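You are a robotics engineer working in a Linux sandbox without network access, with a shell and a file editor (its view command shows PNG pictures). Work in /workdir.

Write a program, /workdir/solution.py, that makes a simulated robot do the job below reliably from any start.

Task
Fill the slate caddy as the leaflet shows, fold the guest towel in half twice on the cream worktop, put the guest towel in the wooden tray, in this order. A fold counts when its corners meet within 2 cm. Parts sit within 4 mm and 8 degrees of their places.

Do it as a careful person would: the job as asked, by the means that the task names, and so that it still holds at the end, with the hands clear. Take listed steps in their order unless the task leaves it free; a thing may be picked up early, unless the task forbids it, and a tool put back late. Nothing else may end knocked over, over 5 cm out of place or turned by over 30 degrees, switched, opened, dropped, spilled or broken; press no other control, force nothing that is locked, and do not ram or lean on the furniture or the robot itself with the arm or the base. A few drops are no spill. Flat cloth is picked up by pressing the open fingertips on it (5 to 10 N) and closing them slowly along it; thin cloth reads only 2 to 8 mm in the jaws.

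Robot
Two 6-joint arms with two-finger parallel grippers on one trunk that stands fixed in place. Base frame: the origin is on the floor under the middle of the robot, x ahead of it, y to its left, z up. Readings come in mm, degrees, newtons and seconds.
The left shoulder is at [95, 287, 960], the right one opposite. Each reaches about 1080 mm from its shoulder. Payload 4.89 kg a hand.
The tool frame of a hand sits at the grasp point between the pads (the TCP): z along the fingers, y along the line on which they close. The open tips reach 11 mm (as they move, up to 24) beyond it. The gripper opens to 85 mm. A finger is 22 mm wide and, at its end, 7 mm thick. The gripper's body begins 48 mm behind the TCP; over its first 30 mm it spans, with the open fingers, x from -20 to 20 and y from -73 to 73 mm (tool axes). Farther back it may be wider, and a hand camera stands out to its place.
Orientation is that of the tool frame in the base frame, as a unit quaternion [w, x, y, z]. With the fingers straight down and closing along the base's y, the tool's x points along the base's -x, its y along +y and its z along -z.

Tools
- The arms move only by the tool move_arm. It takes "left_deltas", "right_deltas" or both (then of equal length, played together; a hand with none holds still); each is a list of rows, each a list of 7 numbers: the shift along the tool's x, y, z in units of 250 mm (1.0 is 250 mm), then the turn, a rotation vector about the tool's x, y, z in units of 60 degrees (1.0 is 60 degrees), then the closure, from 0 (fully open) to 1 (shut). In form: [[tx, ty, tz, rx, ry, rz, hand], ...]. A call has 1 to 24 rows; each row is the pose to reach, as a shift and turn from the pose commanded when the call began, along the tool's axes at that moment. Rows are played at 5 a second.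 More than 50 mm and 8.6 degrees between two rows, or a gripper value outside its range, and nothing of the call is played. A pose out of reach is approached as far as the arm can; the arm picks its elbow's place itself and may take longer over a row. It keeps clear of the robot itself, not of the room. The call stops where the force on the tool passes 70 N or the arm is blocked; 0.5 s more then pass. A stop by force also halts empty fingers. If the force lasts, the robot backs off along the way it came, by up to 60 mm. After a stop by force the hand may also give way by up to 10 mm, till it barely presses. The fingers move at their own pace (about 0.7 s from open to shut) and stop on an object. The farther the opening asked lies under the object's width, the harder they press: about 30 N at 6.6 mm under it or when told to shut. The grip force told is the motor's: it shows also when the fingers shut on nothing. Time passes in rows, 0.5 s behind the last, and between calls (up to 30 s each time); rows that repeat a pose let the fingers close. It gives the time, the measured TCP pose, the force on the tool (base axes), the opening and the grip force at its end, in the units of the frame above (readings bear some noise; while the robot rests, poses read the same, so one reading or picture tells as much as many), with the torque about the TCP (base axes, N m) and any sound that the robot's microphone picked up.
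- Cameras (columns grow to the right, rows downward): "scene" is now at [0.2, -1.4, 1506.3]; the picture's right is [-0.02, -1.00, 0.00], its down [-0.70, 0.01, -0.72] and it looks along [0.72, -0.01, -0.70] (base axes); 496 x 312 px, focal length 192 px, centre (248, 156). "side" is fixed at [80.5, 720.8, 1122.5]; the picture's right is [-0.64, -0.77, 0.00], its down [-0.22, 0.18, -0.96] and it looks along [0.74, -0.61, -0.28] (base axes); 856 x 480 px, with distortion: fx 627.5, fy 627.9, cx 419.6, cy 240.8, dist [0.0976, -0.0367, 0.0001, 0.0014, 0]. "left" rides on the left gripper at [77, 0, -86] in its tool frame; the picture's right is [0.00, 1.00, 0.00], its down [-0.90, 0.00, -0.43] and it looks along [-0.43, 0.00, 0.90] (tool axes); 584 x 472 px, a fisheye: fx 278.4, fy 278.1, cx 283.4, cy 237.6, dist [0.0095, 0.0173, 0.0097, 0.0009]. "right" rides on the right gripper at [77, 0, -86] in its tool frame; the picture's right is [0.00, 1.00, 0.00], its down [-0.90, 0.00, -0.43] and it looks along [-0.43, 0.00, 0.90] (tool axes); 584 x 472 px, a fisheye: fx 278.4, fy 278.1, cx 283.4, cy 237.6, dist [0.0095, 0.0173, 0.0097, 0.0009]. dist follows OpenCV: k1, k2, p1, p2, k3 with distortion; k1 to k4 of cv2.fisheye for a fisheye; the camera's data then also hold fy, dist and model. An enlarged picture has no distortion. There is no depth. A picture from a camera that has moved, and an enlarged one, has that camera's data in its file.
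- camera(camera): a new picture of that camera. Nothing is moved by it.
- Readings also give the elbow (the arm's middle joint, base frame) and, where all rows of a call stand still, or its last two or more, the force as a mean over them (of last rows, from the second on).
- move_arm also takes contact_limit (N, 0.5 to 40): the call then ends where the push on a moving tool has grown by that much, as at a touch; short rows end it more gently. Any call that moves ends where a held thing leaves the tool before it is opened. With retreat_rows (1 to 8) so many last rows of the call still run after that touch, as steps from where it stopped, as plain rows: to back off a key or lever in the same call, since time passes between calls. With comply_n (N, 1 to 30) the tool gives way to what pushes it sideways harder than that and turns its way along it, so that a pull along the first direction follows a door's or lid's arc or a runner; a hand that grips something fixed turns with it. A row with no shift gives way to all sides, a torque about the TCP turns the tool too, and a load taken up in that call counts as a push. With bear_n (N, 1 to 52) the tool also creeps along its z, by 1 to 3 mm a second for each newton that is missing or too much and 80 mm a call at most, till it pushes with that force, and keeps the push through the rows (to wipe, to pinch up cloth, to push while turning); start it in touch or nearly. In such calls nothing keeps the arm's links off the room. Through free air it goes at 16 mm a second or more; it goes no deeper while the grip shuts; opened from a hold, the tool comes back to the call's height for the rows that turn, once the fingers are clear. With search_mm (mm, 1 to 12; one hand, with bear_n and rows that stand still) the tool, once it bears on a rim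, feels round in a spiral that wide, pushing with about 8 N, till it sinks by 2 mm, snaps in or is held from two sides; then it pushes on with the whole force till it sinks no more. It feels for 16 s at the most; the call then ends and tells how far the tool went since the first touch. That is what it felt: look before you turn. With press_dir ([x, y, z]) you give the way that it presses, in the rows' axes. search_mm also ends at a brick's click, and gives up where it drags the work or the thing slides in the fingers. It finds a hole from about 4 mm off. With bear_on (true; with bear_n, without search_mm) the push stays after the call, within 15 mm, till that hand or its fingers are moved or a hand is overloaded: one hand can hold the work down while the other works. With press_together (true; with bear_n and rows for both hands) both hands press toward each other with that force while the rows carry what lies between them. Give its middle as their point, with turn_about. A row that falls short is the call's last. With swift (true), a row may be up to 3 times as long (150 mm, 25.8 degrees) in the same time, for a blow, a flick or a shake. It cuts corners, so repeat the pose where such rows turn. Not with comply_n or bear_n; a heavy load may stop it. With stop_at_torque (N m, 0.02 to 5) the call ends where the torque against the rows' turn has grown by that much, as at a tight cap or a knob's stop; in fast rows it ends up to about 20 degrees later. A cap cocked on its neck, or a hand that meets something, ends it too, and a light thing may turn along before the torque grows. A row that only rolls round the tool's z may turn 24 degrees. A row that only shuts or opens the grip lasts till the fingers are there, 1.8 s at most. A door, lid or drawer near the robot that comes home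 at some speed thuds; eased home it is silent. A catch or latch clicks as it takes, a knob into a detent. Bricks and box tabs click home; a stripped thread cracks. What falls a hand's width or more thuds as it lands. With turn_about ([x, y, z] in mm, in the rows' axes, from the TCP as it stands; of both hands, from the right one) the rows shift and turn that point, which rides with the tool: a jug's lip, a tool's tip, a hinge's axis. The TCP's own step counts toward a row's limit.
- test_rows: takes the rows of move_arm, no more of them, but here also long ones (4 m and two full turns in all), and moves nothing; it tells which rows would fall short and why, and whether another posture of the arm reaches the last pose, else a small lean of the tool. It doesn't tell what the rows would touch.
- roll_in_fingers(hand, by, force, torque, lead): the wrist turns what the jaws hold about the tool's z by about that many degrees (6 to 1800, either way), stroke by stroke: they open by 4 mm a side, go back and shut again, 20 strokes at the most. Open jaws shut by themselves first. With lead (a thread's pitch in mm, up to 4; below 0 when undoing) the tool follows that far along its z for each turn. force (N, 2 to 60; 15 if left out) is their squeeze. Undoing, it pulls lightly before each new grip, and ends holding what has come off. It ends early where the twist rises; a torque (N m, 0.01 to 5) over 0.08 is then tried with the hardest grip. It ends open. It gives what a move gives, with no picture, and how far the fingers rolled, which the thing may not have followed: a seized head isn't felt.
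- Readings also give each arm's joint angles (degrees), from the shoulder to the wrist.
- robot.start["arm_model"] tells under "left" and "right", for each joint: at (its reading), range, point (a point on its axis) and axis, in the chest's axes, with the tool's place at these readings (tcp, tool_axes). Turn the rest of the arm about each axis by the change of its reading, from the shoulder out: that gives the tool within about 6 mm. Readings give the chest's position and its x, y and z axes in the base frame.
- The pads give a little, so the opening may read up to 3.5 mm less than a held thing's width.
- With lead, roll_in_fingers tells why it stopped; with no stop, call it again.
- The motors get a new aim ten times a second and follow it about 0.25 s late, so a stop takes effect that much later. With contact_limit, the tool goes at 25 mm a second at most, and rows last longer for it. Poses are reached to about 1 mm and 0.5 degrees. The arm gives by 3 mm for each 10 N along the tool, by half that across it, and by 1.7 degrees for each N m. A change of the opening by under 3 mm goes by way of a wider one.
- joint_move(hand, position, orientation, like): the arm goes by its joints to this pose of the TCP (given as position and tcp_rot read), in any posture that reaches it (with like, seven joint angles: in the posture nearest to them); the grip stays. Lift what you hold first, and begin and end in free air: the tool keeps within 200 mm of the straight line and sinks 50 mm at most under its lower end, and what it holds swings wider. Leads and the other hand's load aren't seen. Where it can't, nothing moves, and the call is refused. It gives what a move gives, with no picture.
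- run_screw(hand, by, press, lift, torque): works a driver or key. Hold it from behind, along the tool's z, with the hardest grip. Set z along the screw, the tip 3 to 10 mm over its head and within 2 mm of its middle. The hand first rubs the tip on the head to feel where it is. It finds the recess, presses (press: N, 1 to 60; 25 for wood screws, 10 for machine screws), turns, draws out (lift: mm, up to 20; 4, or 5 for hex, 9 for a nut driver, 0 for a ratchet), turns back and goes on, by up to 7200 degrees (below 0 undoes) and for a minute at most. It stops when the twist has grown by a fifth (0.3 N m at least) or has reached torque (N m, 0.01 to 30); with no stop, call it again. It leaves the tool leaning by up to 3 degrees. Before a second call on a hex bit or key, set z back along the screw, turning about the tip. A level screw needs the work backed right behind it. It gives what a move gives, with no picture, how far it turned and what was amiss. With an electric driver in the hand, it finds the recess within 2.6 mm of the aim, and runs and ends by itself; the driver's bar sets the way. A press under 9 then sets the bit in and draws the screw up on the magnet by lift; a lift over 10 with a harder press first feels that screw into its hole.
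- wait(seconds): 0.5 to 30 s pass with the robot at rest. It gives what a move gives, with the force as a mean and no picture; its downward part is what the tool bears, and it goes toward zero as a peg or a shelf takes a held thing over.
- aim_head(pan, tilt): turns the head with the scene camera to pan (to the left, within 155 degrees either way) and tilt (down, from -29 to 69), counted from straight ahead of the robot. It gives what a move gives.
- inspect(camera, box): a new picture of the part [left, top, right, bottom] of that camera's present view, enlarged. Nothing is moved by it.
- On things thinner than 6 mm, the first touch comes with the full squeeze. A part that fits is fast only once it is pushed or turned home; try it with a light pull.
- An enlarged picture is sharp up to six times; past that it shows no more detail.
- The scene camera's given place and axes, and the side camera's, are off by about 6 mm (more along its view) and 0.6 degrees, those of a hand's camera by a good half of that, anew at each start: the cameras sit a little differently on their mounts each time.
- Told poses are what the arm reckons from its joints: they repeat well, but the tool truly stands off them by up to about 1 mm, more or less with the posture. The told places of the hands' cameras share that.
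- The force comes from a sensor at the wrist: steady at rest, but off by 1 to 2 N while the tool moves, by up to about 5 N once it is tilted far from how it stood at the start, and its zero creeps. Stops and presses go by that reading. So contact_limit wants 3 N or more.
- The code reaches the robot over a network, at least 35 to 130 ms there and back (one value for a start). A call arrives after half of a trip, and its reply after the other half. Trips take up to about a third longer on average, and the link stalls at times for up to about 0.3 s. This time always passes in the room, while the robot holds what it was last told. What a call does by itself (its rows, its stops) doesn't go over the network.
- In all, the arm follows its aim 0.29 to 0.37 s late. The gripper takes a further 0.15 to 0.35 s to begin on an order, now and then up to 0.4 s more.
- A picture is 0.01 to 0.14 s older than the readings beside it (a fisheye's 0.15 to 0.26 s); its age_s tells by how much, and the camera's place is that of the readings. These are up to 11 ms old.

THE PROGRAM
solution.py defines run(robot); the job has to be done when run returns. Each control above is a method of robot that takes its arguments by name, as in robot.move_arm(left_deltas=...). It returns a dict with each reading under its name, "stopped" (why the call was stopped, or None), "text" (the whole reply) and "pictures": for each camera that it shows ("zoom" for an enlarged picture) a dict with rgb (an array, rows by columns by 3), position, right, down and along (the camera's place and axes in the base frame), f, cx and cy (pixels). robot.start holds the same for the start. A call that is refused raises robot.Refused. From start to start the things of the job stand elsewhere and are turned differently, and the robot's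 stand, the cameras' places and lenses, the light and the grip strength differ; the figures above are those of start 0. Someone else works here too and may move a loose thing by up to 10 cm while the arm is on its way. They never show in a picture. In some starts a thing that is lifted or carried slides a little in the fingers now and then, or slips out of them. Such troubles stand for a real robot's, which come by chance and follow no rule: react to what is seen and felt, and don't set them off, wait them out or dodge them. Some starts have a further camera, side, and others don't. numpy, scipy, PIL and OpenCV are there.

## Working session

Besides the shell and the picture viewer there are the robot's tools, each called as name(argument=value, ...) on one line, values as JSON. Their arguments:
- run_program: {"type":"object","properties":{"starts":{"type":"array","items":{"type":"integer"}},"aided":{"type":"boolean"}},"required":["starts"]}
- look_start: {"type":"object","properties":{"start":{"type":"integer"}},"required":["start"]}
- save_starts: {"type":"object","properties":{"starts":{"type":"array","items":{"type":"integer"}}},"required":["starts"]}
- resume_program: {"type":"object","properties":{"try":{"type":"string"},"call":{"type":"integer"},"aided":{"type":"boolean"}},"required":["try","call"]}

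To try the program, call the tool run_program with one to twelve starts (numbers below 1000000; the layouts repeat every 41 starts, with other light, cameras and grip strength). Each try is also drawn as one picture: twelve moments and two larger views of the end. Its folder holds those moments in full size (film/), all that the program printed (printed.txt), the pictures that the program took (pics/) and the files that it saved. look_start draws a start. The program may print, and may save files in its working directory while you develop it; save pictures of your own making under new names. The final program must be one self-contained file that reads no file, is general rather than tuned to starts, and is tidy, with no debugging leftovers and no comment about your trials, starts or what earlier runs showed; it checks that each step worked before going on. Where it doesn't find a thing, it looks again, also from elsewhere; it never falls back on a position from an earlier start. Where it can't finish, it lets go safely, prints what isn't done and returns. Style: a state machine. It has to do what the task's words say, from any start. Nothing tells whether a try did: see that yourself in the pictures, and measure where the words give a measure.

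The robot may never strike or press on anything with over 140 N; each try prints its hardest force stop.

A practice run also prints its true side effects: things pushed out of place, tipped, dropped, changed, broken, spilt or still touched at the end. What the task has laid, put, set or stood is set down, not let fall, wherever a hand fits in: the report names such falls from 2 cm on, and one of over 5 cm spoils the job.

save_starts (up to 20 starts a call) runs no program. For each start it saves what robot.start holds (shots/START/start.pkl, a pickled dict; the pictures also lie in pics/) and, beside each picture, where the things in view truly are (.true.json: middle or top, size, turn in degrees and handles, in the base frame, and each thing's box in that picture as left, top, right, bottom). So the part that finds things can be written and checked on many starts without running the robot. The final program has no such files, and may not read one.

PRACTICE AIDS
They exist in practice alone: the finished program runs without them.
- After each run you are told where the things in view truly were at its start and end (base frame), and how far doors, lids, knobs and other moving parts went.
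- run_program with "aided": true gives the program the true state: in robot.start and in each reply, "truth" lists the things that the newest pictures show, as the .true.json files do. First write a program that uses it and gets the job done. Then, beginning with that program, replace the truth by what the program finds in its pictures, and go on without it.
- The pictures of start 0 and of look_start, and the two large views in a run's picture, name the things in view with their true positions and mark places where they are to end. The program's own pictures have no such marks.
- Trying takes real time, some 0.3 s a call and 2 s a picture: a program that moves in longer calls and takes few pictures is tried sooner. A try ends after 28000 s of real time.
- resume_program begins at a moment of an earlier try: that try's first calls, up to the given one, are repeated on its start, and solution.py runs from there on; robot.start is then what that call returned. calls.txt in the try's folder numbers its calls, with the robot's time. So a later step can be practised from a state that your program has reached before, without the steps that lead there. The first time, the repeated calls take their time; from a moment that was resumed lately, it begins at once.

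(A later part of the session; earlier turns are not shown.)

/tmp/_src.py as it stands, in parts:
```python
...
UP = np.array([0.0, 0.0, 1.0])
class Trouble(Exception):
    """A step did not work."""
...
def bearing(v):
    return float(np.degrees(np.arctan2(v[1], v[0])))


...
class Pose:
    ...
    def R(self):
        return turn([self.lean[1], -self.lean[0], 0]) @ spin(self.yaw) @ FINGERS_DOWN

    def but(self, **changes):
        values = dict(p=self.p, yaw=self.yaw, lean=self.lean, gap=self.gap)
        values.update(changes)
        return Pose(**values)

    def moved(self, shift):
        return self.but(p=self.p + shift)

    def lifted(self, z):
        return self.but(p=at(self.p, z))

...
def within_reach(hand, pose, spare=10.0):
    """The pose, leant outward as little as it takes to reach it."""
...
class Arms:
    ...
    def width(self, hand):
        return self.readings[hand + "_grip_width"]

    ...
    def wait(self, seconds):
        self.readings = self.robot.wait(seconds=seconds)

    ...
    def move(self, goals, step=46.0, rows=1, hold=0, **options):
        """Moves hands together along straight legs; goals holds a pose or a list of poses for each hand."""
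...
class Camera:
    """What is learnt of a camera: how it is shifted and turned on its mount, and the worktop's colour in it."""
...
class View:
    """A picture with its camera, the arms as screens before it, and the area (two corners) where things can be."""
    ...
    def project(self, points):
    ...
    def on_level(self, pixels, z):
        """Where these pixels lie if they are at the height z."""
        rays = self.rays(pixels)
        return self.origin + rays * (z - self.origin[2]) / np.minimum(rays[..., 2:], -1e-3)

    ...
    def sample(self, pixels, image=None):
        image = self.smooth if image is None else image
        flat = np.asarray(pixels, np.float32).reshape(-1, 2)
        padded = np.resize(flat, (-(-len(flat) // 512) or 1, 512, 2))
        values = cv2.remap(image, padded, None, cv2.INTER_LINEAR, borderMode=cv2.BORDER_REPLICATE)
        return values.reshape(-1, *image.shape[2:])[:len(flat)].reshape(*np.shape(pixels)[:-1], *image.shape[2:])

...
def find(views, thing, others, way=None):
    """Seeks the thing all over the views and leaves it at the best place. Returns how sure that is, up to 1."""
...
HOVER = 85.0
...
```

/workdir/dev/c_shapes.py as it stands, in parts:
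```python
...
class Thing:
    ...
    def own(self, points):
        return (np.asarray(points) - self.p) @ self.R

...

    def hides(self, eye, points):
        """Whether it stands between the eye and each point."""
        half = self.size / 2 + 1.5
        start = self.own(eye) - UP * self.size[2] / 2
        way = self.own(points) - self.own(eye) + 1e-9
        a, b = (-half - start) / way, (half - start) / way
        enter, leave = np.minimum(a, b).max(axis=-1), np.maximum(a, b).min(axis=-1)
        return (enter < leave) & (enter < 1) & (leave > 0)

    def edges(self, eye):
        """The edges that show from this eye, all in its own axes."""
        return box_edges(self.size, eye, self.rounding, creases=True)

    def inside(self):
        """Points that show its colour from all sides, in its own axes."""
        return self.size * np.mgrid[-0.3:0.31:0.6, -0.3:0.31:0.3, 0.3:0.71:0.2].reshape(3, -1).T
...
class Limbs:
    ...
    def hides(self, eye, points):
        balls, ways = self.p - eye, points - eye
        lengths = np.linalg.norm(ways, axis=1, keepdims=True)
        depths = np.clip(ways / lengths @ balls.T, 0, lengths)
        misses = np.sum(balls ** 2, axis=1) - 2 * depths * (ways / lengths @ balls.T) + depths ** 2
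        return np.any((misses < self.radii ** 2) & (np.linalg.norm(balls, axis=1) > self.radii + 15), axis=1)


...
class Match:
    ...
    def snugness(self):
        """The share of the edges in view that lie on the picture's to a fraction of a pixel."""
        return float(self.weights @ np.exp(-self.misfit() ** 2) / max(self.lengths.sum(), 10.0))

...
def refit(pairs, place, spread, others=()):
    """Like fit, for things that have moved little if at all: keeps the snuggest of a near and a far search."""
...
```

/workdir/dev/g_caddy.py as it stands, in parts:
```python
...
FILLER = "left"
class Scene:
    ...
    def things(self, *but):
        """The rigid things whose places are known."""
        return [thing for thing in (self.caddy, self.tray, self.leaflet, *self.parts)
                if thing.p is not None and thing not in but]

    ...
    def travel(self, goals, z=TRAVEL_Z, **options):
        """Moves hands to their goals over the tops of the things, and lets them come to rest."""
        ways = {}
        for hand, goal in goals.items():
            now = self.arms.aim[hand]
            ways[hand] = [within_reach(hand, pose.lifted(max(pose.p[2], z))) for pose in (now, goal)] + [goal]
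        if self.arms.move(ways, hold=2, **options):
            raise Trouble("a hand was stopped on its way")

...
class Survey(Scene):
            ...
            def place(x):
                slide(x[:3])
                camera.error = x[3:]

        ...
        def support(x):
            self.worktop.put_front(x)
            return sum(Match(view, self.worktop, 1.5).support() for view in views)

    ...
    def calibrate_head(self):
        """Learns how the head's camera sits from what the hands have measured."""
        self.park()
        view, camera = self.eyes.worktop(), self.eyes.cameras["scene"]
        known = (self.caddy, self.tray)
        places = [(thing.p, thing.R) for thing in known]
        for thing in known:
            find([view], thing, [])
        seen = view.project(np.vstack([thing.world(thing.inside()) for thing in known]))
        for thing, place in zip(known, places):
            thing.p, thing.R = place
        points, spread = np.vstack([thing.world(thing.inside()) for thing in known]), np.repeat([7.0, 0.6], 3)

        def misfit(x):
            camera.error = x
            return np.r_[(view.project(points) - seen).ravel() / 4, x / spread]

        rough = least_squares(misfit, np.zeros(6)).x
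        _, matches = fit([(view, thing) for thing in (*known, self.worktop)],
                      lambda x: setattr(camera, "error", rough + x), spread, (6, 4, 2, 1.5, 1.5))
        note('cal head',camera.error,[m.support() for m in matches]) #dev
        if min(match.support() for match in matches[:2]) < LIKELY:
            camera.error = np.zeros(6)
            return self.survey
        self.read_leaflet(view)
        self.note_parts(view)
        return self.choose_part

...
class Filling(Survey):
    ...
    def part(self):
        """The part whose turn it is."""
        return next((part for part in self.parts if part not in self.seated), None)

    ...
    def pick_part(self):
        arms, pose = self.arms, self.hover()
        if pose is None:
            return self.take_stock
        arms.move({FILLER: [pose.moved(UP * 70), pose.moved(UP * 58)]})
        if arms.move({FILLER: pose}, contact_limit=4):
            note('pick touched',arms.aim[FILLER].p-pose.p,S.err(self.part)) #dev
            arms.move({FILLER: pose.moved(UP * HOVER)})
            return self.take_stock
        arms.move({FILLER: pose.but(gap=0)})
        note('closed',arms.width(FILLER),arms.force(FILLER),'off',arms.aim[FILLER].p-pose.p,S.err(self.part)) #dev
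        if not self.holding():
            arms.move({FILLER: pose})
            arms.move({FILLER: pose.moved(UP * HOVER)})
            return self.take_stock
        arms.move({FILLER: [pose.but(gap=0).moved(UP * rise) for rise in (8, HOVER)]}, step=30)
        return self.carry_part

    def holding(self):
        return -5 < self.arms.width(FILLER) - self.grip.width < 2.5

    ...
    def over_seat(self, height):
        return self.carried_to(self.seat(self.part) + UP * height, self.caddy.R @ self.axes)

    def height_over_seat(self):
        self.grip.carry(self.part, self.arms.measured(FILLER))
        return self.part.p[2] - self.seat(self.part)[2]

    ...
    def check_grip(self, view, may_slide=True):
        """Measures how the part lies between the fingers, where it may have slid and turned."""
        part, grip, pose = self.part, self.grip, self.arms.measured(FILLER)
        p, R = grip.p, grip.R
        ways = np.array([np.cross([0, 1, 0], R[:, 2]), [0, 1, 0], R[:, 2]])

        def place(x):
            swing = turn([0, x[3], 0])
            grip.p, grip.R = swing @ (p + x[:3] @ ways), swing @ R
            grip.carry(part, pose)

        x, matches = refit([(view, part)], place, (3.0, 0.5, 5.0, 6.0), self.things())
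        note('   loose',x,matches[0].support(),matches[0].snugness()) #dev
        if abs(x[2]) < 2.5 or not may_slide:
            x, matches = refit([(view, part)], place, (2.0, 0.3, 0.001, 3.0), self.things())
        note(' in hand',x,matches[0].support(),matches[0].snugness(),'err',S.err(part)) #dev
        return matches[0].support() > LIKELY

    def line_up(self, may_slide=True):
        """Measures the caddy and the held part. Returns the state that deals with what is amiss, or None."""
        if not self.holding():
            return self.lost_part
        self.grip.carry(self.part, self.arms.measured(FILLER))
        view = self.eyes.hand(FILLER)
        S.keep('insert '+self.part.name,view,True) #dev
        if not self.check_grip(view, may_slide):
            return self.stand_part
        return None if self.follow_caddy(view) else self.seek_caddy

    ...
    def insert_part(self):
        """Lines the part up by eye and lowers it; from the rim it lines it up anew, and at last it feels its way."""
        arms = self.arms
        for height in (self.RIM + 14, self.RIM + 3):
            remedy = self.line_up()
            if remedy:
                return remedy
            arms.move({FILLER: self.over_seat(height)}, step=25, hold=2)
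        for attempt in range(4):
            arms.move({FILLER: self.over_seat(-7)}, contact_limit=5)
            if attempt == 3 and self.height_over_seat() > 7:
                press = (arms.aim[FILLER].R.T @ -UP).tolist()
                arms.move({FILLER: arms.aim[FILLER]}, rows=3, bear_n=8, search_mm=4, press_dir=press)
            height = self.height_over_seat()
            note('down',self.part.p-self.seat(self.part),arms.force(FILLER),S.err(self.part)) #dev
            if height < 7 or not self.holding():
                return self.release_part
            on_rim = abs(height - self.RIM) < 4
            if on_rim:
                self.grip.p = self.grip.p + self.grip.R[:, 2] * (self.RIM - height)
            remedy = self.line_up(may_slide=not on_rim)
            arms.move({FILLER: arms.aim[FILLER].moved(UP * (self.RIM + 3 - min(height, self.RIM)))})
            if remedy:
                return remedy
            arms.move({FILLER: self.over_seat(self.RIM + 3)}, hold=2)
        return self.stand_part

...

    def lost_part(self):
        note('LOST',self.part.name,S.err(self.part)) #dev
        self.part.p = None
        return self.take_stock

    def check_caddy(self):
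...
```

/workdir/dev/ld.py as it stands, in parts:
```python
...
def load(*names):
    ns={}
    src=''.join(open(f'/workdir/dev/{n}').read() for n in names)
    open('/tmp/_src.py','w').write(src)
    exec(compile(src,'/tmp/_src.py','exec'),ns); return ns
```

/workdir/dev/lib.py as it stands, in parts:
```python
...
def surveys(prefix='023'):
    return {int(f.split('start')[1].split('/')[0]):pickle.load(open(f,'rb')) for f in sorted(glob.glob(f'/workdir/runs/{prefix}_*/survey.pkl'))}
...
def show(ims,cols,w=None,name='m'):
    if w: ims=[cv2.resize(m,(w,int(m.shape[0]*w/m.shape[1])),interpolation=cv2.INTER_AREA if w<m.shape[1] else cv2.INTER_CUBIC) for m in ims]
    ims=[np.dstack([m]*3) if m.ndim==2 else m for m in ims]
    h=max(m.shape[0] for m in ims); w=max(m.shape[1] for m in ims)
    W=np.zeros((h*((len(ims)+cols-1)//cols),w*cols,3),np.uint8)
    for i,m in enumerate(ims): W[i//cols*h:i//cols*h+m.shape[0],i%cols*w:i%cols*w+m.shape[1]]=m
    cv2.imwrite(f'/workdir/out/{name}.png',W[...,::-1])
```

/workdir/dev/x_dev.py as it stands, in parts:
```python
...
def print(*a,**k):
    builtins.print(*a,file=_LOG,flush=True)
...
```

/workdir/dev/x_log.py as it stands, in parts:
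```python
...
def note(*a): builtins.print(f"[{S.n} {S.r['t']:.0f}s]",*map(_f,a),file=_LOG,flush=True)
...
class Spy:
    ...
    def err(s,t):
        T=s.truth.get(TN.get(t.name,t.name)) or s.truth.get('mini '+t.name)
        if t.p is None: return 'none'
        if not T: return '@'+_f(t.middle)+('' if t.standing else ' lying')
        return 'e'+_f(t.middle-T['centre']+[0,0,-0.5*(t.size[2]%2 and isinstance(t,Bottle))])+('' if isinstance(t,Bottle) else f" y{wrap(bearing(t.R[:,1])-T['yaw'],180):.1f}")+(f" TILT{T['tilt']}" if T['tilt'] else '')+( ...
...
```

```bash
cd /workdir; python3 - <<'EOF'
p='dev/c_shapes.py'; s=open(p).read()
s=s.replace('''    def edges(self, eye):
        facing, top = bearing(eye), self.size[2]''','''    def hides(self, eye, points):
        start = self.own(eye)
        way = self.own(points) - start + 1e-9
        square = np.sum(way[..., :2] ** 2, axis=-1)
        nearest = -(way[..., :2] @ start[:2]) / square
        hit = False
        for radius, top in ((self.RADIUS + 1.5, self.CAP_FOOT - 2), (self.CAP_RADIUS + 1.5, self.size[2] + 1.5)):
            chord = np.sqrt(np.maximum(nearest ** 2 - (start[:2] @ start[:2] - radius ** 2) / square, 0))
            a, b = -start[2] / way[..., 2], (top - start[2]) / way[..., 2]
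            enter, leave = np.maximum(nearest - chord, np.minimum(a, b)), np.minimum(nearest + chord, np.maximum(a, b))
            hit = hit | ((enter < leave) & (enter < 1) & (leave > 0))
        return hit

    def edges(self, eye):
        facing, top = bearing(eye), self.size[2]''')
open(p,'w').write(s)
p='dev/g_caddy.py'; s=open(p).read()
s=s.replace('''            find([view], thing, [])''','''            find([view], thing, [], thing.R[:, 0])''')
a=s.index('        x, matches = refit([(view, part)], place, (3.0, 0.5, 5.0, 6.0)'); b=s.index('    def line_up(')
s=s[:a]+'''        x, (match,) = refit([(view, part)], place, (2.0, 0.3, 0.001, 3.0), self.things())
        best = (match.snugness() + 0.08, match.support(), x)
        for slide in (-3.0, -8.0, -15.0) if may_slide else ():
            start = np.array([0, 0, slide, 0])
            x, (match,) = refit([(view, part)], lambda x: place(start + x), (3.0, 0.5, 4.0, 6.0), self.things())
            if slide + x[2] < -1.5 and match.snugness() > best[0]:
                best = (match.snugness(), match.support(), start + x)
        place(best[2])
        note(' in hand',best[2],best[1],best[0],'err',S.err(part)) #dev
        return best[1] > 0.5

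'''+s[b:]
s=s.replace('''        for attempt in range(4):
            arms.move({FILLER: self.over_seat(-7)}, contact_limit=5)
            if attempt == 3 and self.height_over_seat() > 7:''','''        for attempt in range(3):
            arms.move({FILLER: self.over_seat(-7)}, contact_limit=5)
            if attempt and self.height_over_seat() > 7:''')
s=s.replace('''            on_rim = abs(height - self.RIM) < 4
            if on_rim:
                self.grip.p = self.grip.p + self.grip.R[:, 2] * (self.RIM - height)''','''            on_rim = abs(height - self.RIM) < 6
            if on_rim:
                self.grip.p = self.grip.p + self.grip.R[:, 2] * (self.RIM - 0.3 - height)''')
s=s.replace('''        if self.arms.move(ways, hold=2, **options):
            raise Trouble("a hand was stopped on its way")''','''        stopped = self.arms.move(ways, hold=2, **options)
        if stopped:
            raise Trouble(stopped)''')
s=s.replace('''        arms.move({FILLER: [pose.but(gap=0).moved(UP * rise) for rise in (8, HOVER)]}, step=30)
        return self.carry_part''','''        stopped = arms.move({FILLER: [pose.but(gap=0).moved(UP * rise) for rise in (8, HOVER)]}, step=30, hold=1)
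        return self.carry_part if self.holding() and not stopped else self.recover_part''')
s=s.replace('''    def lost_part(self):
        note('LOST',self.part.name,S.err(self.part)) #dev
        self.part.p = None
        return self.take_stock
''','''    def recover_part(self):
        """Goes on after a mishap: with the part if it is still held, else by looking for it."""
        self.arms.wait(1.0)
        now = self.arms.aim[FILLER]
        note('RECOVER',self.arms.width(FILLER),self.part and S.err(self.part)) #dev
        self.arms.move({FILLER: within_reach(FILLER, now.lifted(max(now.p[2], 880)))}, step=25)
        return self.carry_part if self.grip and self.holding() and now.gap == 0 else self.take_stock
''').replace('self.lost_part','self.recover_part')
open(p,'w').write(s)
EOF
cat dev/x_fold.py; cat dev/e7.py dev/e12.py dev/e14.py
```

```text
def pinch2(A,S,spots,gap=30,press=7,z0=780,rows=4):
    tops={h:P.but(gap=gap).lifted(830) for h,P in spots.items()}
    A.move({h:[t,t.lifted(z0)] for h,t in tops.items()})
    for h in tops:
        A.move({h:tops[h].lifted(750)},contact_limit=4)
        A.move({h:A.aim[h].but(gap=0)},rows=rows,bear_n=press); S.st('pinch')
        A.move({h:tops[h].lifted(A.aim[h].p[2]+8).but(gap=0)})
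    S.st('up'); S.tw()
def epinch(A,S,hand,P,press,rows,tag,z0=785):
    top=P.lifted(max(830,z0+20))
    A.move({hand:[top,top.lifted(z0)]})
    A.move({hand:top.lifted(745)},contact_limit=4); S.st(tag+' touch')
    opt={}
    if np.linalg.norm(P.lean)>1: opt['press_dir']=(A.aim[hand].R.T@-UP).tolist()
    A.move({hand:A.aim[hand].but(gap=0)},rows=rows,bear_n=press,**opt); S.st(tag+' pinch')
    return top.but(gap=0,p=A.aim[hand].p)
def pinch_both(A,S,spots,press=10,rows=5):
    tops={h:P.lifted(840) for h,P in spots.items()}
    A.move({h:[t,t.lifted(780)] for h,t in tops.items()})
    A.move({h:t.lifted(772) for h,t in tops.items()})
    A.move({h:A.aim[h] for h in tops},rows=5,bear_n=press); S.st('bear')
    A.move({h:A.aim[h].but(gap=0) for h in tops},rows=rows,bear_n=press); S.st('pinch')
    return {h:t.but(gap=0,p=A.aim[h].p) for h,t in tops.items()}
def pinch(A,S,hand,xy,closing,gap=40,press=7,z0=785,yaw=None):
    if yaw is None: yaw=unwound(hand,xy,bearing(closing)-90,180)
    top=within_reach(hand,Pose(at(xy,860),yaw,gap=gap))
    A.move({hand:[top,top.lifted(z0)]})
    A.move({hand:top.lifted(750)},contact_limit=4)
    A.move({hand:A.aim[hand].but(gap=0)},rows=3,bear_n=press); S.st('pinch')
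    A.move({hand:A.aim[hand].moved(UP*30)}); S.st('up')
def stretch(A,S,maxd,step=8,F=2.0):
    while True:
        l,r=A.aim['left'],A.aim['right']; d=unit(l.p-r.p)
        f=(A.force('right')-A.force('left'))@d/2
        if f>F or dist(l.p,r.p)>maxd: break
        A.move({'left':l.moved(d*step),'right':r.moved(-d*step)},hold=2)
    S.st(f'stretched {dist(l.p,r.p):.0f} {f:.1f}')
DATA=[]
def rec(S,A,tag,holder,free,p):
    pics={'scene':S.zoom('scene',p+UP*20,330)}; c1=S.own()
    pics['hand']=S.zoom(free,p-UP*30,230); c2=S.own()
    DATA.append(dict(tag=tag,pics=pics,own=(c1,c2),holder=holder,aim={h:vars(A.aim[h]) for h in HANDS}))
    pickle.dump(DATA,open('scan.pkl','wb')); S.st(tag); S.tw()
def neighbour(A,S,holder,free,k,H,scan):
    s=-INWARD[free]; hd=-65*s
    V=Pose(at(H.p[:2]-heading(hd)*210,1075),hd,heading(hd)*68); print(reachable(free,V))
    A.move({free:V}); A.wait(1); mid=H.p-UP*220
    y0=H.yaw
    for dy in scan:
        A.move({holder:H.but(yaw=y0+dy)},rows=7); A.wait(1); rec(S,A,f'scan {dy}',holder,free,mid)
    S.camera(camera='scene')
    for extra in (0,45,-45):
        a=bearing(S.own()[k]-H.p)
        yaw=unwound(holder,H.p,A.aim[holder].yaw+hd+180-a+extra)
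        A.move({holder:H.but(yaw=yaw)},rows=12); A.wait(2); rec(S,A,'turned',holder,free,mid)
        c=S.own()[k]
        G=Pose(c+UP*12,hd,heading(hd)*72,gap=60); z=G.R[:,2]; G=G.moved(-z*4)
        A.move({free:[G.moved(-z*80),G]},step=30)
        A.move({free:G.but(gap=0)}); S.snap('airgrasp',c,150,('scene',))
        if A.width(free)>1.5: return
        A.move({free:[G,V]})
    raise Trouble('miss')
def run(robot):
    S=Spy(robot); A=Arms(S)
    A.move({'left':Pose([500,450,1100]),'right':Pose([550,-350,1100])})
    S.camera(camera='scene')
    tray=S.truth['towel tray']['top']; X=tray[0]-165; Y=tray[1]+95+190
    C=S.own(); m=np.array(S.truth['guest towel']['centre'])
    d=unit((m-C[2])[:2])
    pinch(A,S,'right',C[2][:2]+d*14,across(d),gap=50,z0=800)
    H=within_reach('right',Pose([X+60,Y-60,1270],0,gap=0))
    A.move({'right':[Pose([X+130,Y-30,1000],0,gap=0),H.but(yaw=-80)]})
    neighbour(A,S,'right','left',1,H,(-80,-40,0,40,80))
    yr=A.aim['right'].yaw
    def both(x,z,w): return {'left':within_reach('left',Pose([x,Y+w,z],-90,gap=0)),'right':within_reach('right',Pose([x,Y-w,z],yr,gap=0))}
    A.move(both(X+60,1190,95),step=25); S.snap('hanging flat',[X+60,Y,1000],380,('scene',))
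    H=Pose([X+60,max(Y+60,-40),1270],-90,gap=0); H=within_reach('left',H)
    A.move({'left':H,'right':Pose(H.p+[0,-130,-150],yr,(0,40),gap=0)},step=25)
    A.move({'right':A.aim['right'].but(gap=60)}); A.move({'right':A.aim['right'].moved([0,-80,40])})
    neighbour(A,S,'left','right',2,H,(-60,-30,0,30,60))
    yr=90
    A.move(both(X+60,1190,110),step=25)
    stretch(A,S,320,5,1.5)
    S.snap('hanging flat',[X+60,Y,1000],380,('scene',))
    w=dist(A.aim['left'].p,A.aim['right'].p)/2-2
    def way(pts,**k): 
        L=[both(*p,w) for p in pts]; A.move({h:[q[h] for q in L] for h in HANDS},**k)
    way([(X,1190)]); A.wait(1)
    way([(X+10,1160),(X+90,1135),(X+150,1100),(X+260,985)],step=22); S.snap('half',[X+130,Y,850],330,('scene',))
    C=S.own(); xe=(C[0][0]+C[3][0])/2; Y=(C[0][1]+C[3][1])/2
    way([(X+240,960),(X+150,890),(xe+55,820),(xe+20,783)],step=22); S.snap('down',[X+130,Y,780],330,('side',))
    A.move({h:A.aim[h].but(gap=40) for h in HANDS})
    A.move({h:[A.aim[h].moved([-20,0,40]),Pose([X-50,Y-INWARD[h]*300,950],0)] for h in HANDS})
    S.snap('released',[X+130,Y,760],280,('scene',))
def run(robot):
    S=Spy(robot); A=Arms(S); X=605; near,far='right','left'
    S.camera(camera='scene'); C=S.own(); S.tw()
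    x=C[:,0].mean(); y=C[:,1].mean()
    P=Pose([x+100,y,830],0,gap=85)
    A.move({far:[P,P.lifted(768)],near:Pose([X-90,y-150,850],45,(60,0),gap=40)})
    A.move({far:P.lifted(745)},contact_limit=5); S.st('touch')
    for i in range(2):
        A.move({far:A.aim[far].moved([X-24-x,0,0])},step=12,bear_n=6); S.camera(camera='scene'); x=S.own()[:,0].mean(); S.st('slid'); S.tw()
        if x<X-21: break
    A.move({far:[A.aim[far].lifted(850),Pose([x+140,y+120,850],0,gap=44)]})
    mid=[x+50,y,780]
    S.camera(camera='scene'); S.tw(); C=S.own(); x=C[:,0].mean(); y=C[0][1]
    F=within_reach(far,Pose([x+186,y-15,770],0,(0,-3),gap=44)); N=Pose([X-28,y-14,743],90,(90,0),gap=44)
    print(reachable(near,N),clearance(F,N))
    A.move({near:[N.moved([-60,0,0]),N]})
    N=N.but(gap=0); A.move({near:N}); S.snap('clamp',N.p,100,('side',))
    F=epinch(A,S,far,F,10,5,'far',790)
    S.snap('pinched',mid,220,('side','scene')); C=S.own(); yr=C[3][1]
    def arc(angles):
        out={near:[],far:[]}
        for a in np.radians(angles):
            ye=yr+14; r=(N.p[1]-ye)/2
            out[near].append(N.but(p=[N.p[0],ye+r+r*np.cos(a),743+100*np.sin(a)+20*a/np.pi],yaw=90-np.degrees(a)))
            ye=yr+32; r=(F.p[1]-ye)/2
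            out[far].append(F.but(p=[F.p[0],ye+r+r*np.cos(a),775+85*np.sin(a)+25*a/np.pi],lean=(0,0)))
        return out
    A.move(arc([20,45,70,90]),step=20); S.snap('top',mid,220,('side',))
    A.move(arc([110,135,160,180]),step=20); S.snap('down',mid,220,('side','scene')); S.camera(camera=near)
    A.move({far:A.aim[far].but(gap=36)})
    A.move({far:[A.aim[far].moved([0,-20,10]),A.aim[far].moved([0,-35,60]),A.aim[far].moved([0,-35,140]),Pose([700,400,980],0)]},step=25)
    A.move({near:A.aim[near].but(gap=22)}); S.snap('open',mid,220,('side',))
    A.move({near:A.aim[near].moved([-60,0,0])},step=20)
    S.snap('away',mid,220,('side','scene'))
def run(robot):
    S=Spy(robot); A=Arms(S); X=605; h='right'; tray=np.array([770,-235.])
    S.camera(camera='scene'); C=S.own(); S.tw()
    y=C[:,1].mean()+20
    N=Pose([X-50,y+130,728],-90,(90,0),gap=0)
    xe=571
    N=Pose([xe-3,y,750],-90,(90,0),gap=60)
    A.move({h:[N.moved([-50,0,0]),N]})
    N=N.but(gap=0); A.move({h:N}); S.snap('clamp',N.p,130,('side',))
    mid=[X+100,y,850]
    def q(x,yy,z,l): return N.but(p=[x,yy,z],lean=(l,0))
    A.move({h:[q(xe,y,780,80),q(xe+25,y,850,60)]},step=20); S.snap('lift',mid,220,('side',))
    A.move({h:[q(xe+90,y,920,35),q(xe+140,y,990,20)]},step=20); S.snap('hang',mid,250,('side','scene'))
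    ty=tray[1]-46; mid=[tray[0],ty,820]
    A.move({h:q(tray[0]+110,ty,990,20)},step=25); A.wait(0.5)
    A.move({h:[q(tray[0]+90,ty,950,22),q(tray[0]+20,ty,900,30),q(tray[0]-45,ty,845,45)]},step=15); S.snap('half',mid,220,('scene',))
    A.move({h:[q(tray[0]-85,ty,800,52),q(tray[0]-103,ty,778,52)]},step=15); S.snap('down',mid,220,('scene',))
    A.move({h:A.aim[h].but(gap=28)}); S.snap('open',mid,220,('scene',))
    P=A.aim[h]; z=P.R[:,2]
    A.move({h:[P.moved(-z*50),Pose([500,-450,1000],0)]},step=25)
    S.snap('away',[tray[0],ty,760],200,('side','scene'))
```

```bash
cd /workdir; cat dev/x_dev.py dev/v_scan.py; python3 - <<'EOF'
import json,glob,numpy as np
for s in range(0,41):
    T=None
    for f in glob.glob(f'/workdir/shots/{s}/pics/*scene*.true.json'):
        J=json.load(open(f)); L=J if isinstance(J,list) else J.get('things') or list(J.values())[0]
        T={t['name']:t for t in L}
    if not T or 'guest towel' not in T: print(s,'none'); continue
    t=T['guest towel']; c=np.array(t['centre']); oc=np.array(t['own_corners'])
    w=T['cream worktop']; wt=w.get('top') or w.get('centre')
    d=oc[:,:2]-c[:2]; a=np.degrees(np.arctan2(d[2,1],d[2,0])); R=np.array([[np.cos(np.radians(a)),np.sin(np.radians(a))],[-np.sin(np.radians(a)),np.cos(np.radians(a))]])
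    print(s,wt[:2],c[:2].astype(int).tolist(),round(a),(d@R.T).astype(int).tolist(),oc[:,2].astype(int).tolist(),t['top_z'])
EOF
```

```text
import time, pickle, json, builtins
_LOG=open('log.txt','a')
def print(*a,**k):
    builtins.print(*a,file=_LOG,flush=True)
class Spy:
    """Wraps the robot: remembers truth, logs stops."""
    def __init__(s,robot):
        s._r=robot; s.start=robot.start; s.Refused=robot.Refused; s.truth={}; s._note(robot.start); s.cams={}; s.n=0; s.t0=time.time()
    def _note(s,r):
        for t in r.get('truth') or []: s.truth[t['name']]=t
        if 'left_position' in r: s.r=r
        return r
    def __getattr__(s,k):
        f=getattr(s._r,k)
        def g(**a):
            r=s._note(f(**a)); s.n+=1
            if r.get('stopped') and 'changed by as much' not in r['stopped']: print('  STOP',s.n,r['stopped'][:200])
            return r
        return g
    def zoom(s,cam,p,rad):
        if cam not in s.cams or cam in HANDS:
            s.cams[cam]=s.camera(camera=cam)['pictures'][cam]
        c=s.cams[cam]; d=np.array(p)-c['position']; v=np.array([d@c['right'],d@c['down'],d@c['along']])
        if c.get('model')=='fisheye':
            th=np.arctan2(np.hypot(*v[:2]),v[2]); u=v[:2]/np.hypot(*v[:2])*th*c['f']; k=c['f']*rad/np.linalg.norm(v)
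        else: u=v[:2]/v[2]*c['f']; k=c['f']*rad/v[2]
        u=u+[c['cx'],c['cy']]; H,W=c['rgb'].shape[:2]
        ky=k if cam in HANDS else k*0.63
        box=[int(max(0,u[0]-k)),int(max(0,u[1]-ky)),int(min(W,u[0]+k)),int(min(H,u[1]+ky))]
        return s.inspect(camera=cam,box=box)['pictures']['zoom']
    def st(s,tag=''):
        r=s.r
        print(f'[{s.n} {time.time()-s.t0:.0f}s]',tag,'t',r['t'],*[f"{h[0]} {np.round(r[h+'_position']).astype(int).tolist()} F{r[h+'_force']} w{r[h+'_grip_width']}" for h in HANDS])
    def own(s): return np.array(s.truth['guest towel']['own_corners'])
    def tw(s,tag=''):
        t=s.truth['guest towel']; print('    towel',np.array(t['own_corners']).astype(int).tolist(),'open',t['lies_open'],'top',t['top_z'],{k:v for k,v in t.items() if k not in('name','centre','own_corners','lies_open','top_z','corners','box')} or '')
    def snap(s,tag,p,rad=300,cams=('scene','side')):
        for c in cams: s.zoom(c,p,rad)
        s.st(tag); s.tw(tag)
def tr(S,A,hand,poses):
    o,b=A.aim[hand].p,A.aim[hand].R.T
    rows=[[*(b@(p.p-o)/250).tolist(),*(Rotation.from_matrix(b@p.R).as_rotvec(degrees=True)/60).tolist(),0.0] for p in poses]
    r=S.test_rows(**{hand+'_deltas':rows}); return r
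import pickle,sys,numpy as np,cv2
def proj(c,P):
    d=np.atleast_2d(P)-c['position']; v=np.stack([d@c['right'],d@c['down'],d@c['along']],1)
    return v[:,:2]/v[:,2:]*c['f']+[c['cx'],c['cy']]
rows=[]
for s in sys.argv[2:]:
    D=pickle.load(open(f'/workdir/runs/011_start{s}/scan.pkl','rb'))
    row=[]
    for d in D:
        if d['tag']=='turned' : continue
        k=sys.argv[1]; c=d['pics'][k]; im=c['rgb'].copy(); own=d['own'][k=='hand']
        u=proj(c,own)
        for i,q in enumerate(u): cv2.circle(im,tuple(q.astype(int).tolist()),5,[(255,0,0),(0,255,0),(255,255,0),(255,0,255)][i],1,cv2.LINE_AA)
        x=int(np.clip(u[:,0].mean(),95,im.shape[1]-95))
        im=im[:,x-95:x+95] if k=='scene' else cv2.resize(im[::-1,::-1][:,max(0,im.shape[1]-x-150):][:,:300],(190,370))
        row.append(im)
    row+= [row[0]*0]*(10-len(row))
    rows.append(np.hstack(row))
cv2.imwrite('/workdir/out/m.png',np.vstack(rows)[...,::-1])
0 [1005.0, 0.0] [853, -72] -100 [[-88, -9], [47, -27], [131, 0], [-76, 43]] [743, 743, 752, 744] 807.0
1 [955.0, -100.0] [768, -175] -118 [[-84, -11], [48, -28], [128, 0], [-72, 43]] [743, 743, 745, 744] 805.0
2 [1005.0, 0.0] [844, -16] -122 [[-91, -13], [45, -28], [131, 0], [-79, 47]] [743, 743, 750, 744] 804.0
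3 [955.0, -100.0] [829, -149] -99 [[-89, -13], [48, -27], [130, 0], [-79, 46]] [743, 743, 748, 744] 804.0
4 [955.0, 0.0] [797, 33] -95 [[-91, -4], [43, -35], [142, 0], [-71, 59]] [743, 743, 763, 744] 799.0
5 [955.0, 50.0] [790, -9] -126 [[-91, -16], [46, -29], [133, 0], [-73, 46]] [743, 743, 752, 744] 803.0
6 [1005.0, 0.0] [852, -66] -134 [[-92, -14], [46, -30], [130, 0], [-77, 46]] [743, 743, 749, 743] 801.0
7 [955.0, 50.0] [819, 3] -97 [[-86, 2], [42, -32], [142, 0], [-66, 49]] [743, 743, 759, 743] 806.0
8 [955.0, 0.0] [822, -31] -146 [[-89, -7], [46, -26], [128, 0], [-84, 45]] [743, 743, 746, 748] 802.0
9 [955.0, 0.0] [789, -63] -137 [[-87, -15], [46, -30], [129, 0], [-76, 43]] [743, 743, 749, 744] 803.0
10 [955.0, 0.0] [794, -16] -122 [[-91, -13], [45, -28], [131, 0], [-79, 47]] [743, 743, 750, 744] 804.0
11 [1005.0, -100.0] [805, -170] -109 [[-84, -9], [48, -27], [130, 0], [-75, 45]] [743, 743, 750, 744] 804.0
12 [1005.0, 0.0] [788, -55] -112 [[-84, -12], [47, -28], [130, 0], [-74, 42]] [743, 743, 748, 744] 805.0
13 [955.0, 100.0] [815, 99] -108 [[-106, -24], [45, -30], [136, 0], [-81, 40]] [743, 743, 743, 743] 802.0
14 [955.0, -100.0] [794, -116] -122 [[-91, -13], [45, -28], [131, 0], [-79, 47]] [743, 743, 750, 744] 804.0
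15 [955.0, -100.0] [769, -167] -105 [[-89, -5], [45, -33], [143, 0], [-70, 45]] [743, 743, 757, 744] 803.0
16 [955.0, 100.0] [773, 53] -119 [[-82, -12], [48, -27], [127, 0], [-77, 41]] [743, 743, 746, 744] 804.0
17 [955.0, 100.0] [755, 42] -143 [[-90, -9], [44, -28], [127, 0], [-80, 58]] [743, 743, 749, 743] 800.0
18 [955.0, -100.0] [728, -157] -137 [[-87, -7], [47, -28], [130, 0], [-76, 46]] [743, 743, 750, 743] 803.0
19 [955.0, -50.0] [794, -66] -122 [[-91, -13], [45, -28], [131, 0], [-79, 47]] [743, 743, 750, 744] 804.0
20 [955.0, -100.0] [769, -98] -94 [[-90, -8], [44, -33], [139, 0], [-76, 55]] [743, 743, 764, 744] 805.0
21 [1005.0, 0.0] [817, -30] -109 [[-87, -10], [47, -28], [132, 0], [-69, 40]] [743, 743, 758, 745] 805.0
22 [955.0, -100.0] [758, -118] -127 [[-92, -17], [45, -30], [129, 0], [-78, 46]] [743, 743, 749, 744] 802.0
23 [955.0, 100.0] [825, 24] -117 [[-85, -7], [47, -27], [131, 0], [-77, 47]] [743, 743, 748, 743] 802.0
24 [955.0, -100.0] [794, -116] -122 [[-91, -13], [45, -28], [131, 0], [-79, 47]] [743, 743, 750, 744] 804.0Traceback (most recent call last):
  File "<stdin>", line 9, in <module>
KeyError: 'cream worktop'
```

```bash
cd /workdir; cat > /tmp/a.py <<'EOF'
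from vv import *
SV=surveys(); cal=pickle.load(open('/workdir/out/cal.pkl','rb'))
ims=[]
for s,D in SV.items():
    d=get(D,'heap')[0]; c=Camera(); c.error=cal[s]['right']; v=View(c,d['pic'])
    T=d['truth']; T=T if isinstance(T,dict) else {t['name']:t for t in T}
    t=T['guest towel']; m=np.array(t['centre'])
    g=np.mgrid[170:-170:-0.8,190:-190:-0.8].transpose(1,2,0); P=np.dstack([g+m[:2],np.full(g.shape[:2],746.)])
    im=v.sample(v.project(P),v.rgb.astype(np.float32)).astype(np.uint8).copy()
    for i,q in enumerate(t['own_corners']):
        q=v.on_level(v.project(np.array(q)),746.); u=(int((m[1]+190-q[1])/0.8),int((m[0]+170-q[0])/0.8)); cv2.circle(im,u,4,(255,0,0),1); cv2.putText(im,str(i),(u[0]+5,u[1]),0,0.5,(255,0,0))
    cv2.putText(im,str(s),(5,20),0,0.6,(0,0,0)); ims.append(im)
show(ims,4)
EOF
dev/py /tmp/a.py
```

```text
Traceback (most recent call last):
  File "/tmp/a.py", line 5, in <module>
    d=get(D,'heap')[0]; c=Camera(); c.error=cal[s]['right']; v=View(c,d['pic'])
                                            ~~~~~~^^^^^^^^^
TypeError: tuple indices must be integers or slices, not str
```

View /workdir/out/m.png

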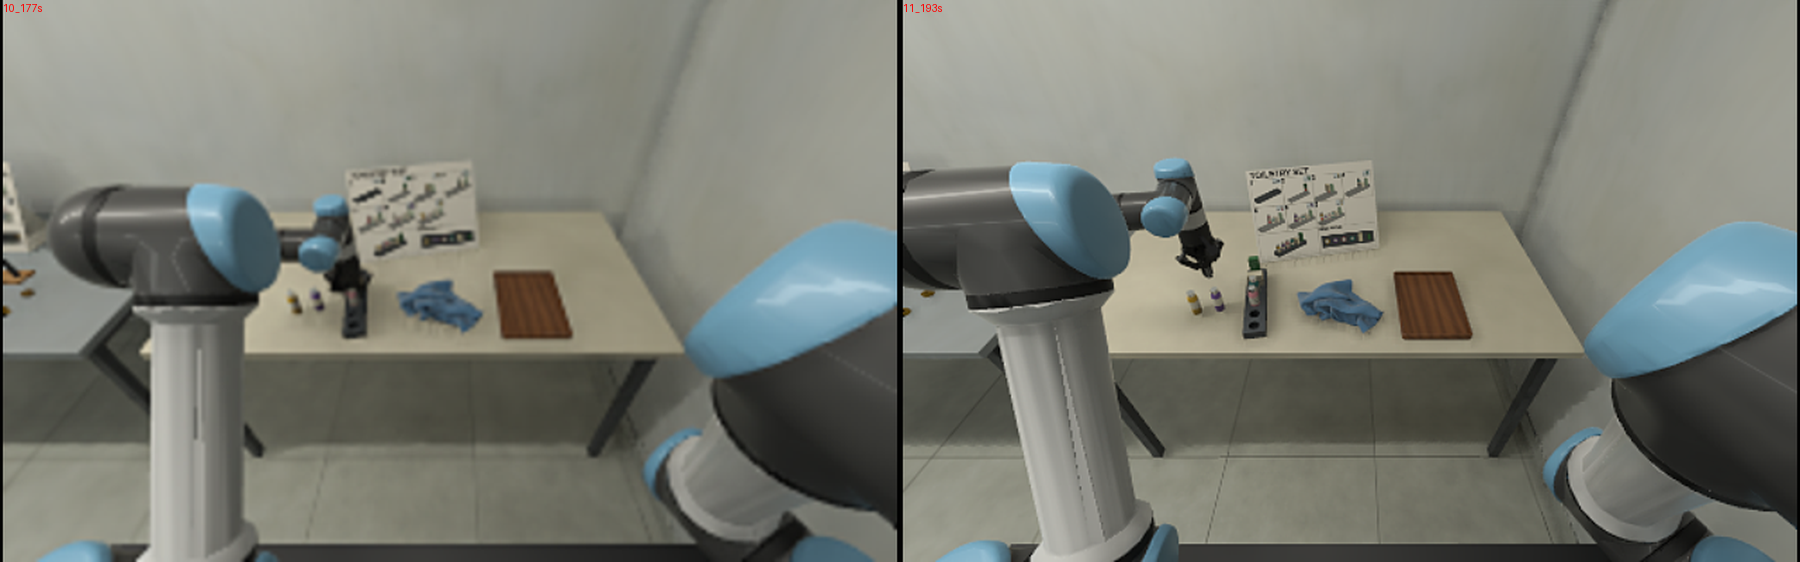

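```bash
cd /workdir; sed -i "s/cal\[s\]\['right'\]/cal[s][0]['right']/" /tmp/a.py; dev/py /tmp/a.py || dev/py -c "
import pickle; c=pickle.load(open('/workdir/out/cal.pkl','rb')); print([type(x) for x in c[0]], c[0][0])"
```

```text
(no output)
```

View /workdir/out/m.png

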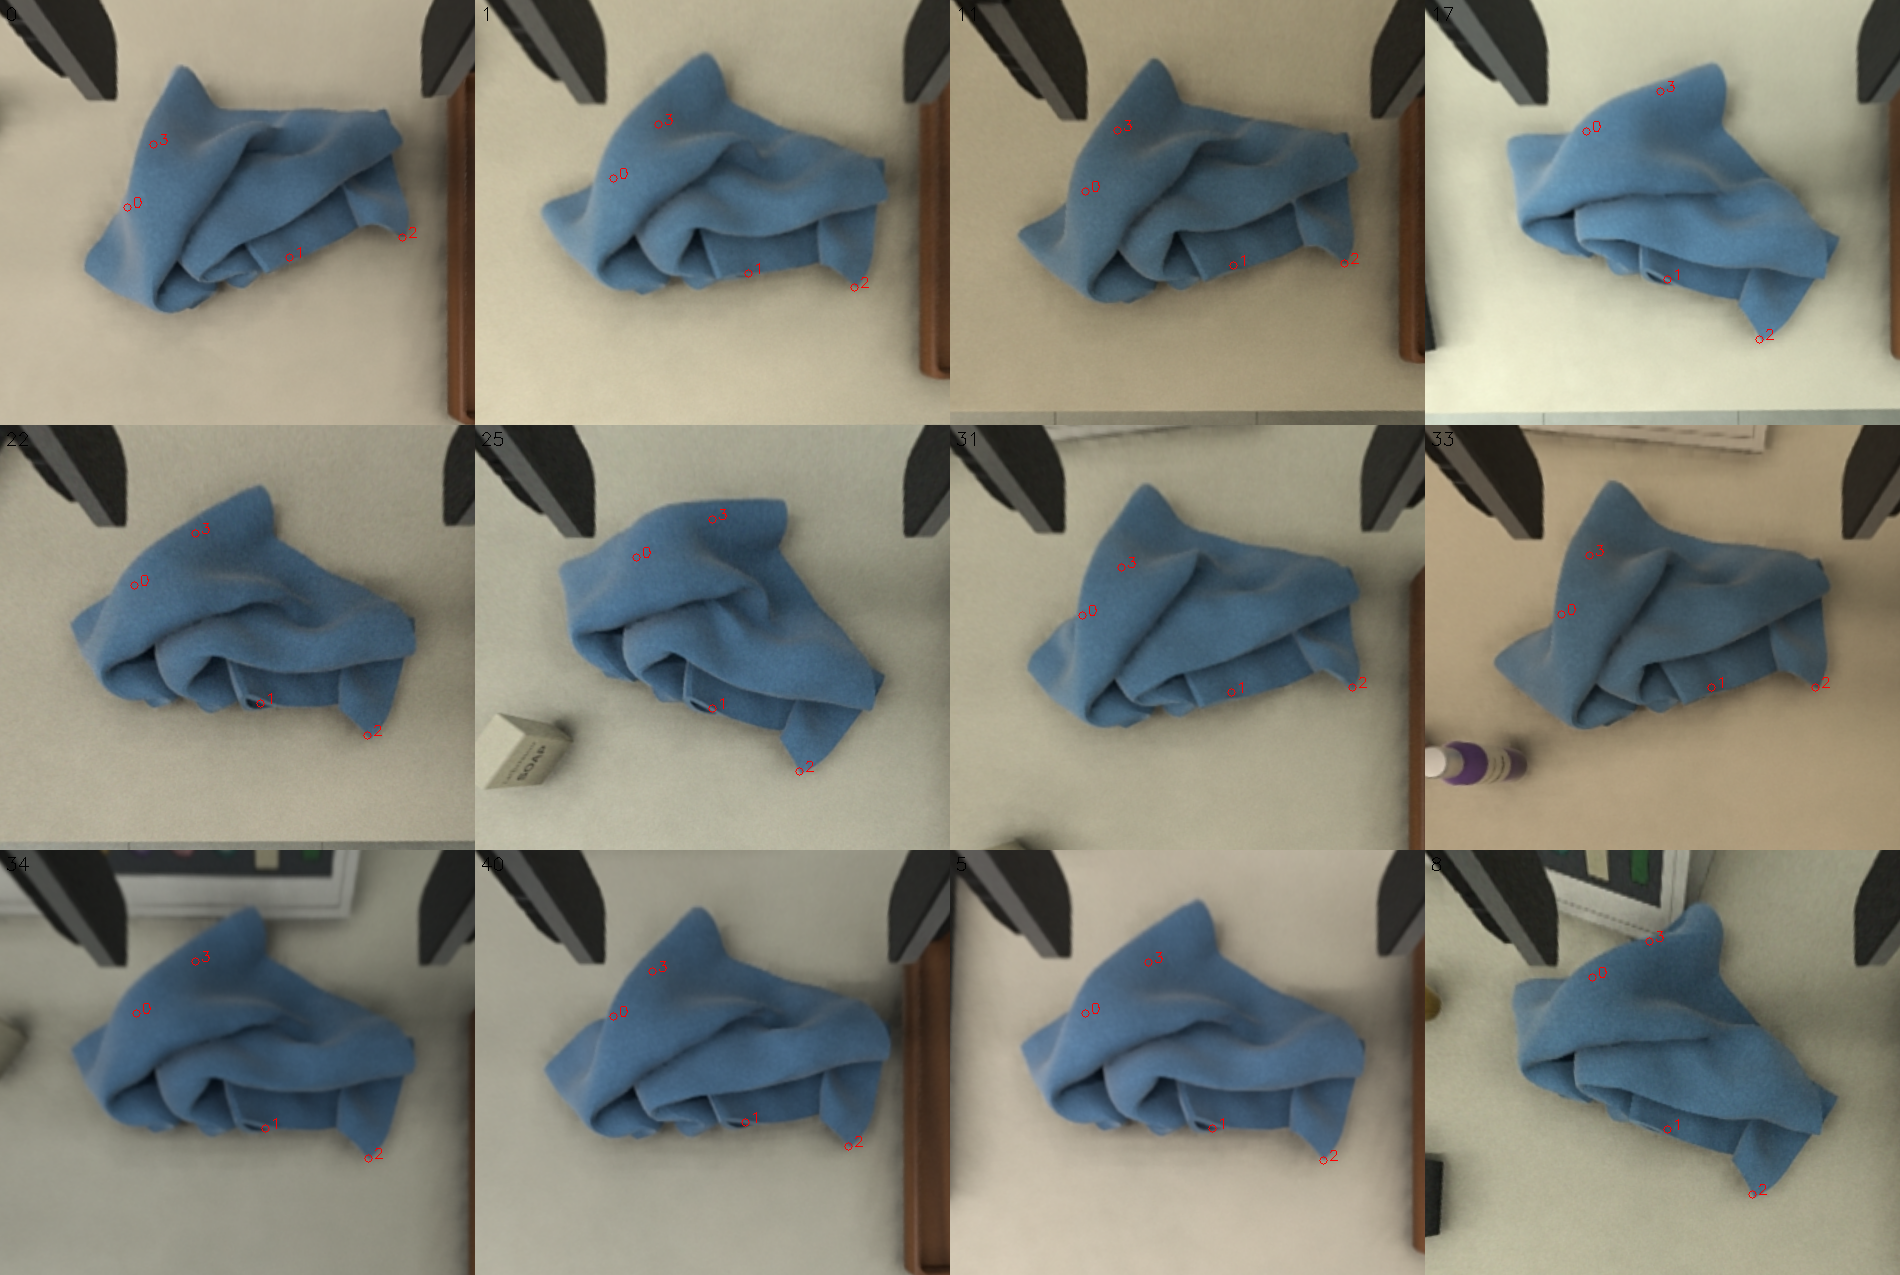

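```bash
cd /workdir; ls -d runs/011*; python3 dev/v_scan.py hand 16 23 $(ls -d runs/011* | sed 's/.*start//' | grep -v "16\|23" | head -2)
```

```text
runs/011_start12
runs/011_start16
runs/011_start23
runs/011_start3
runs/011_start31
runs/011_start9
```

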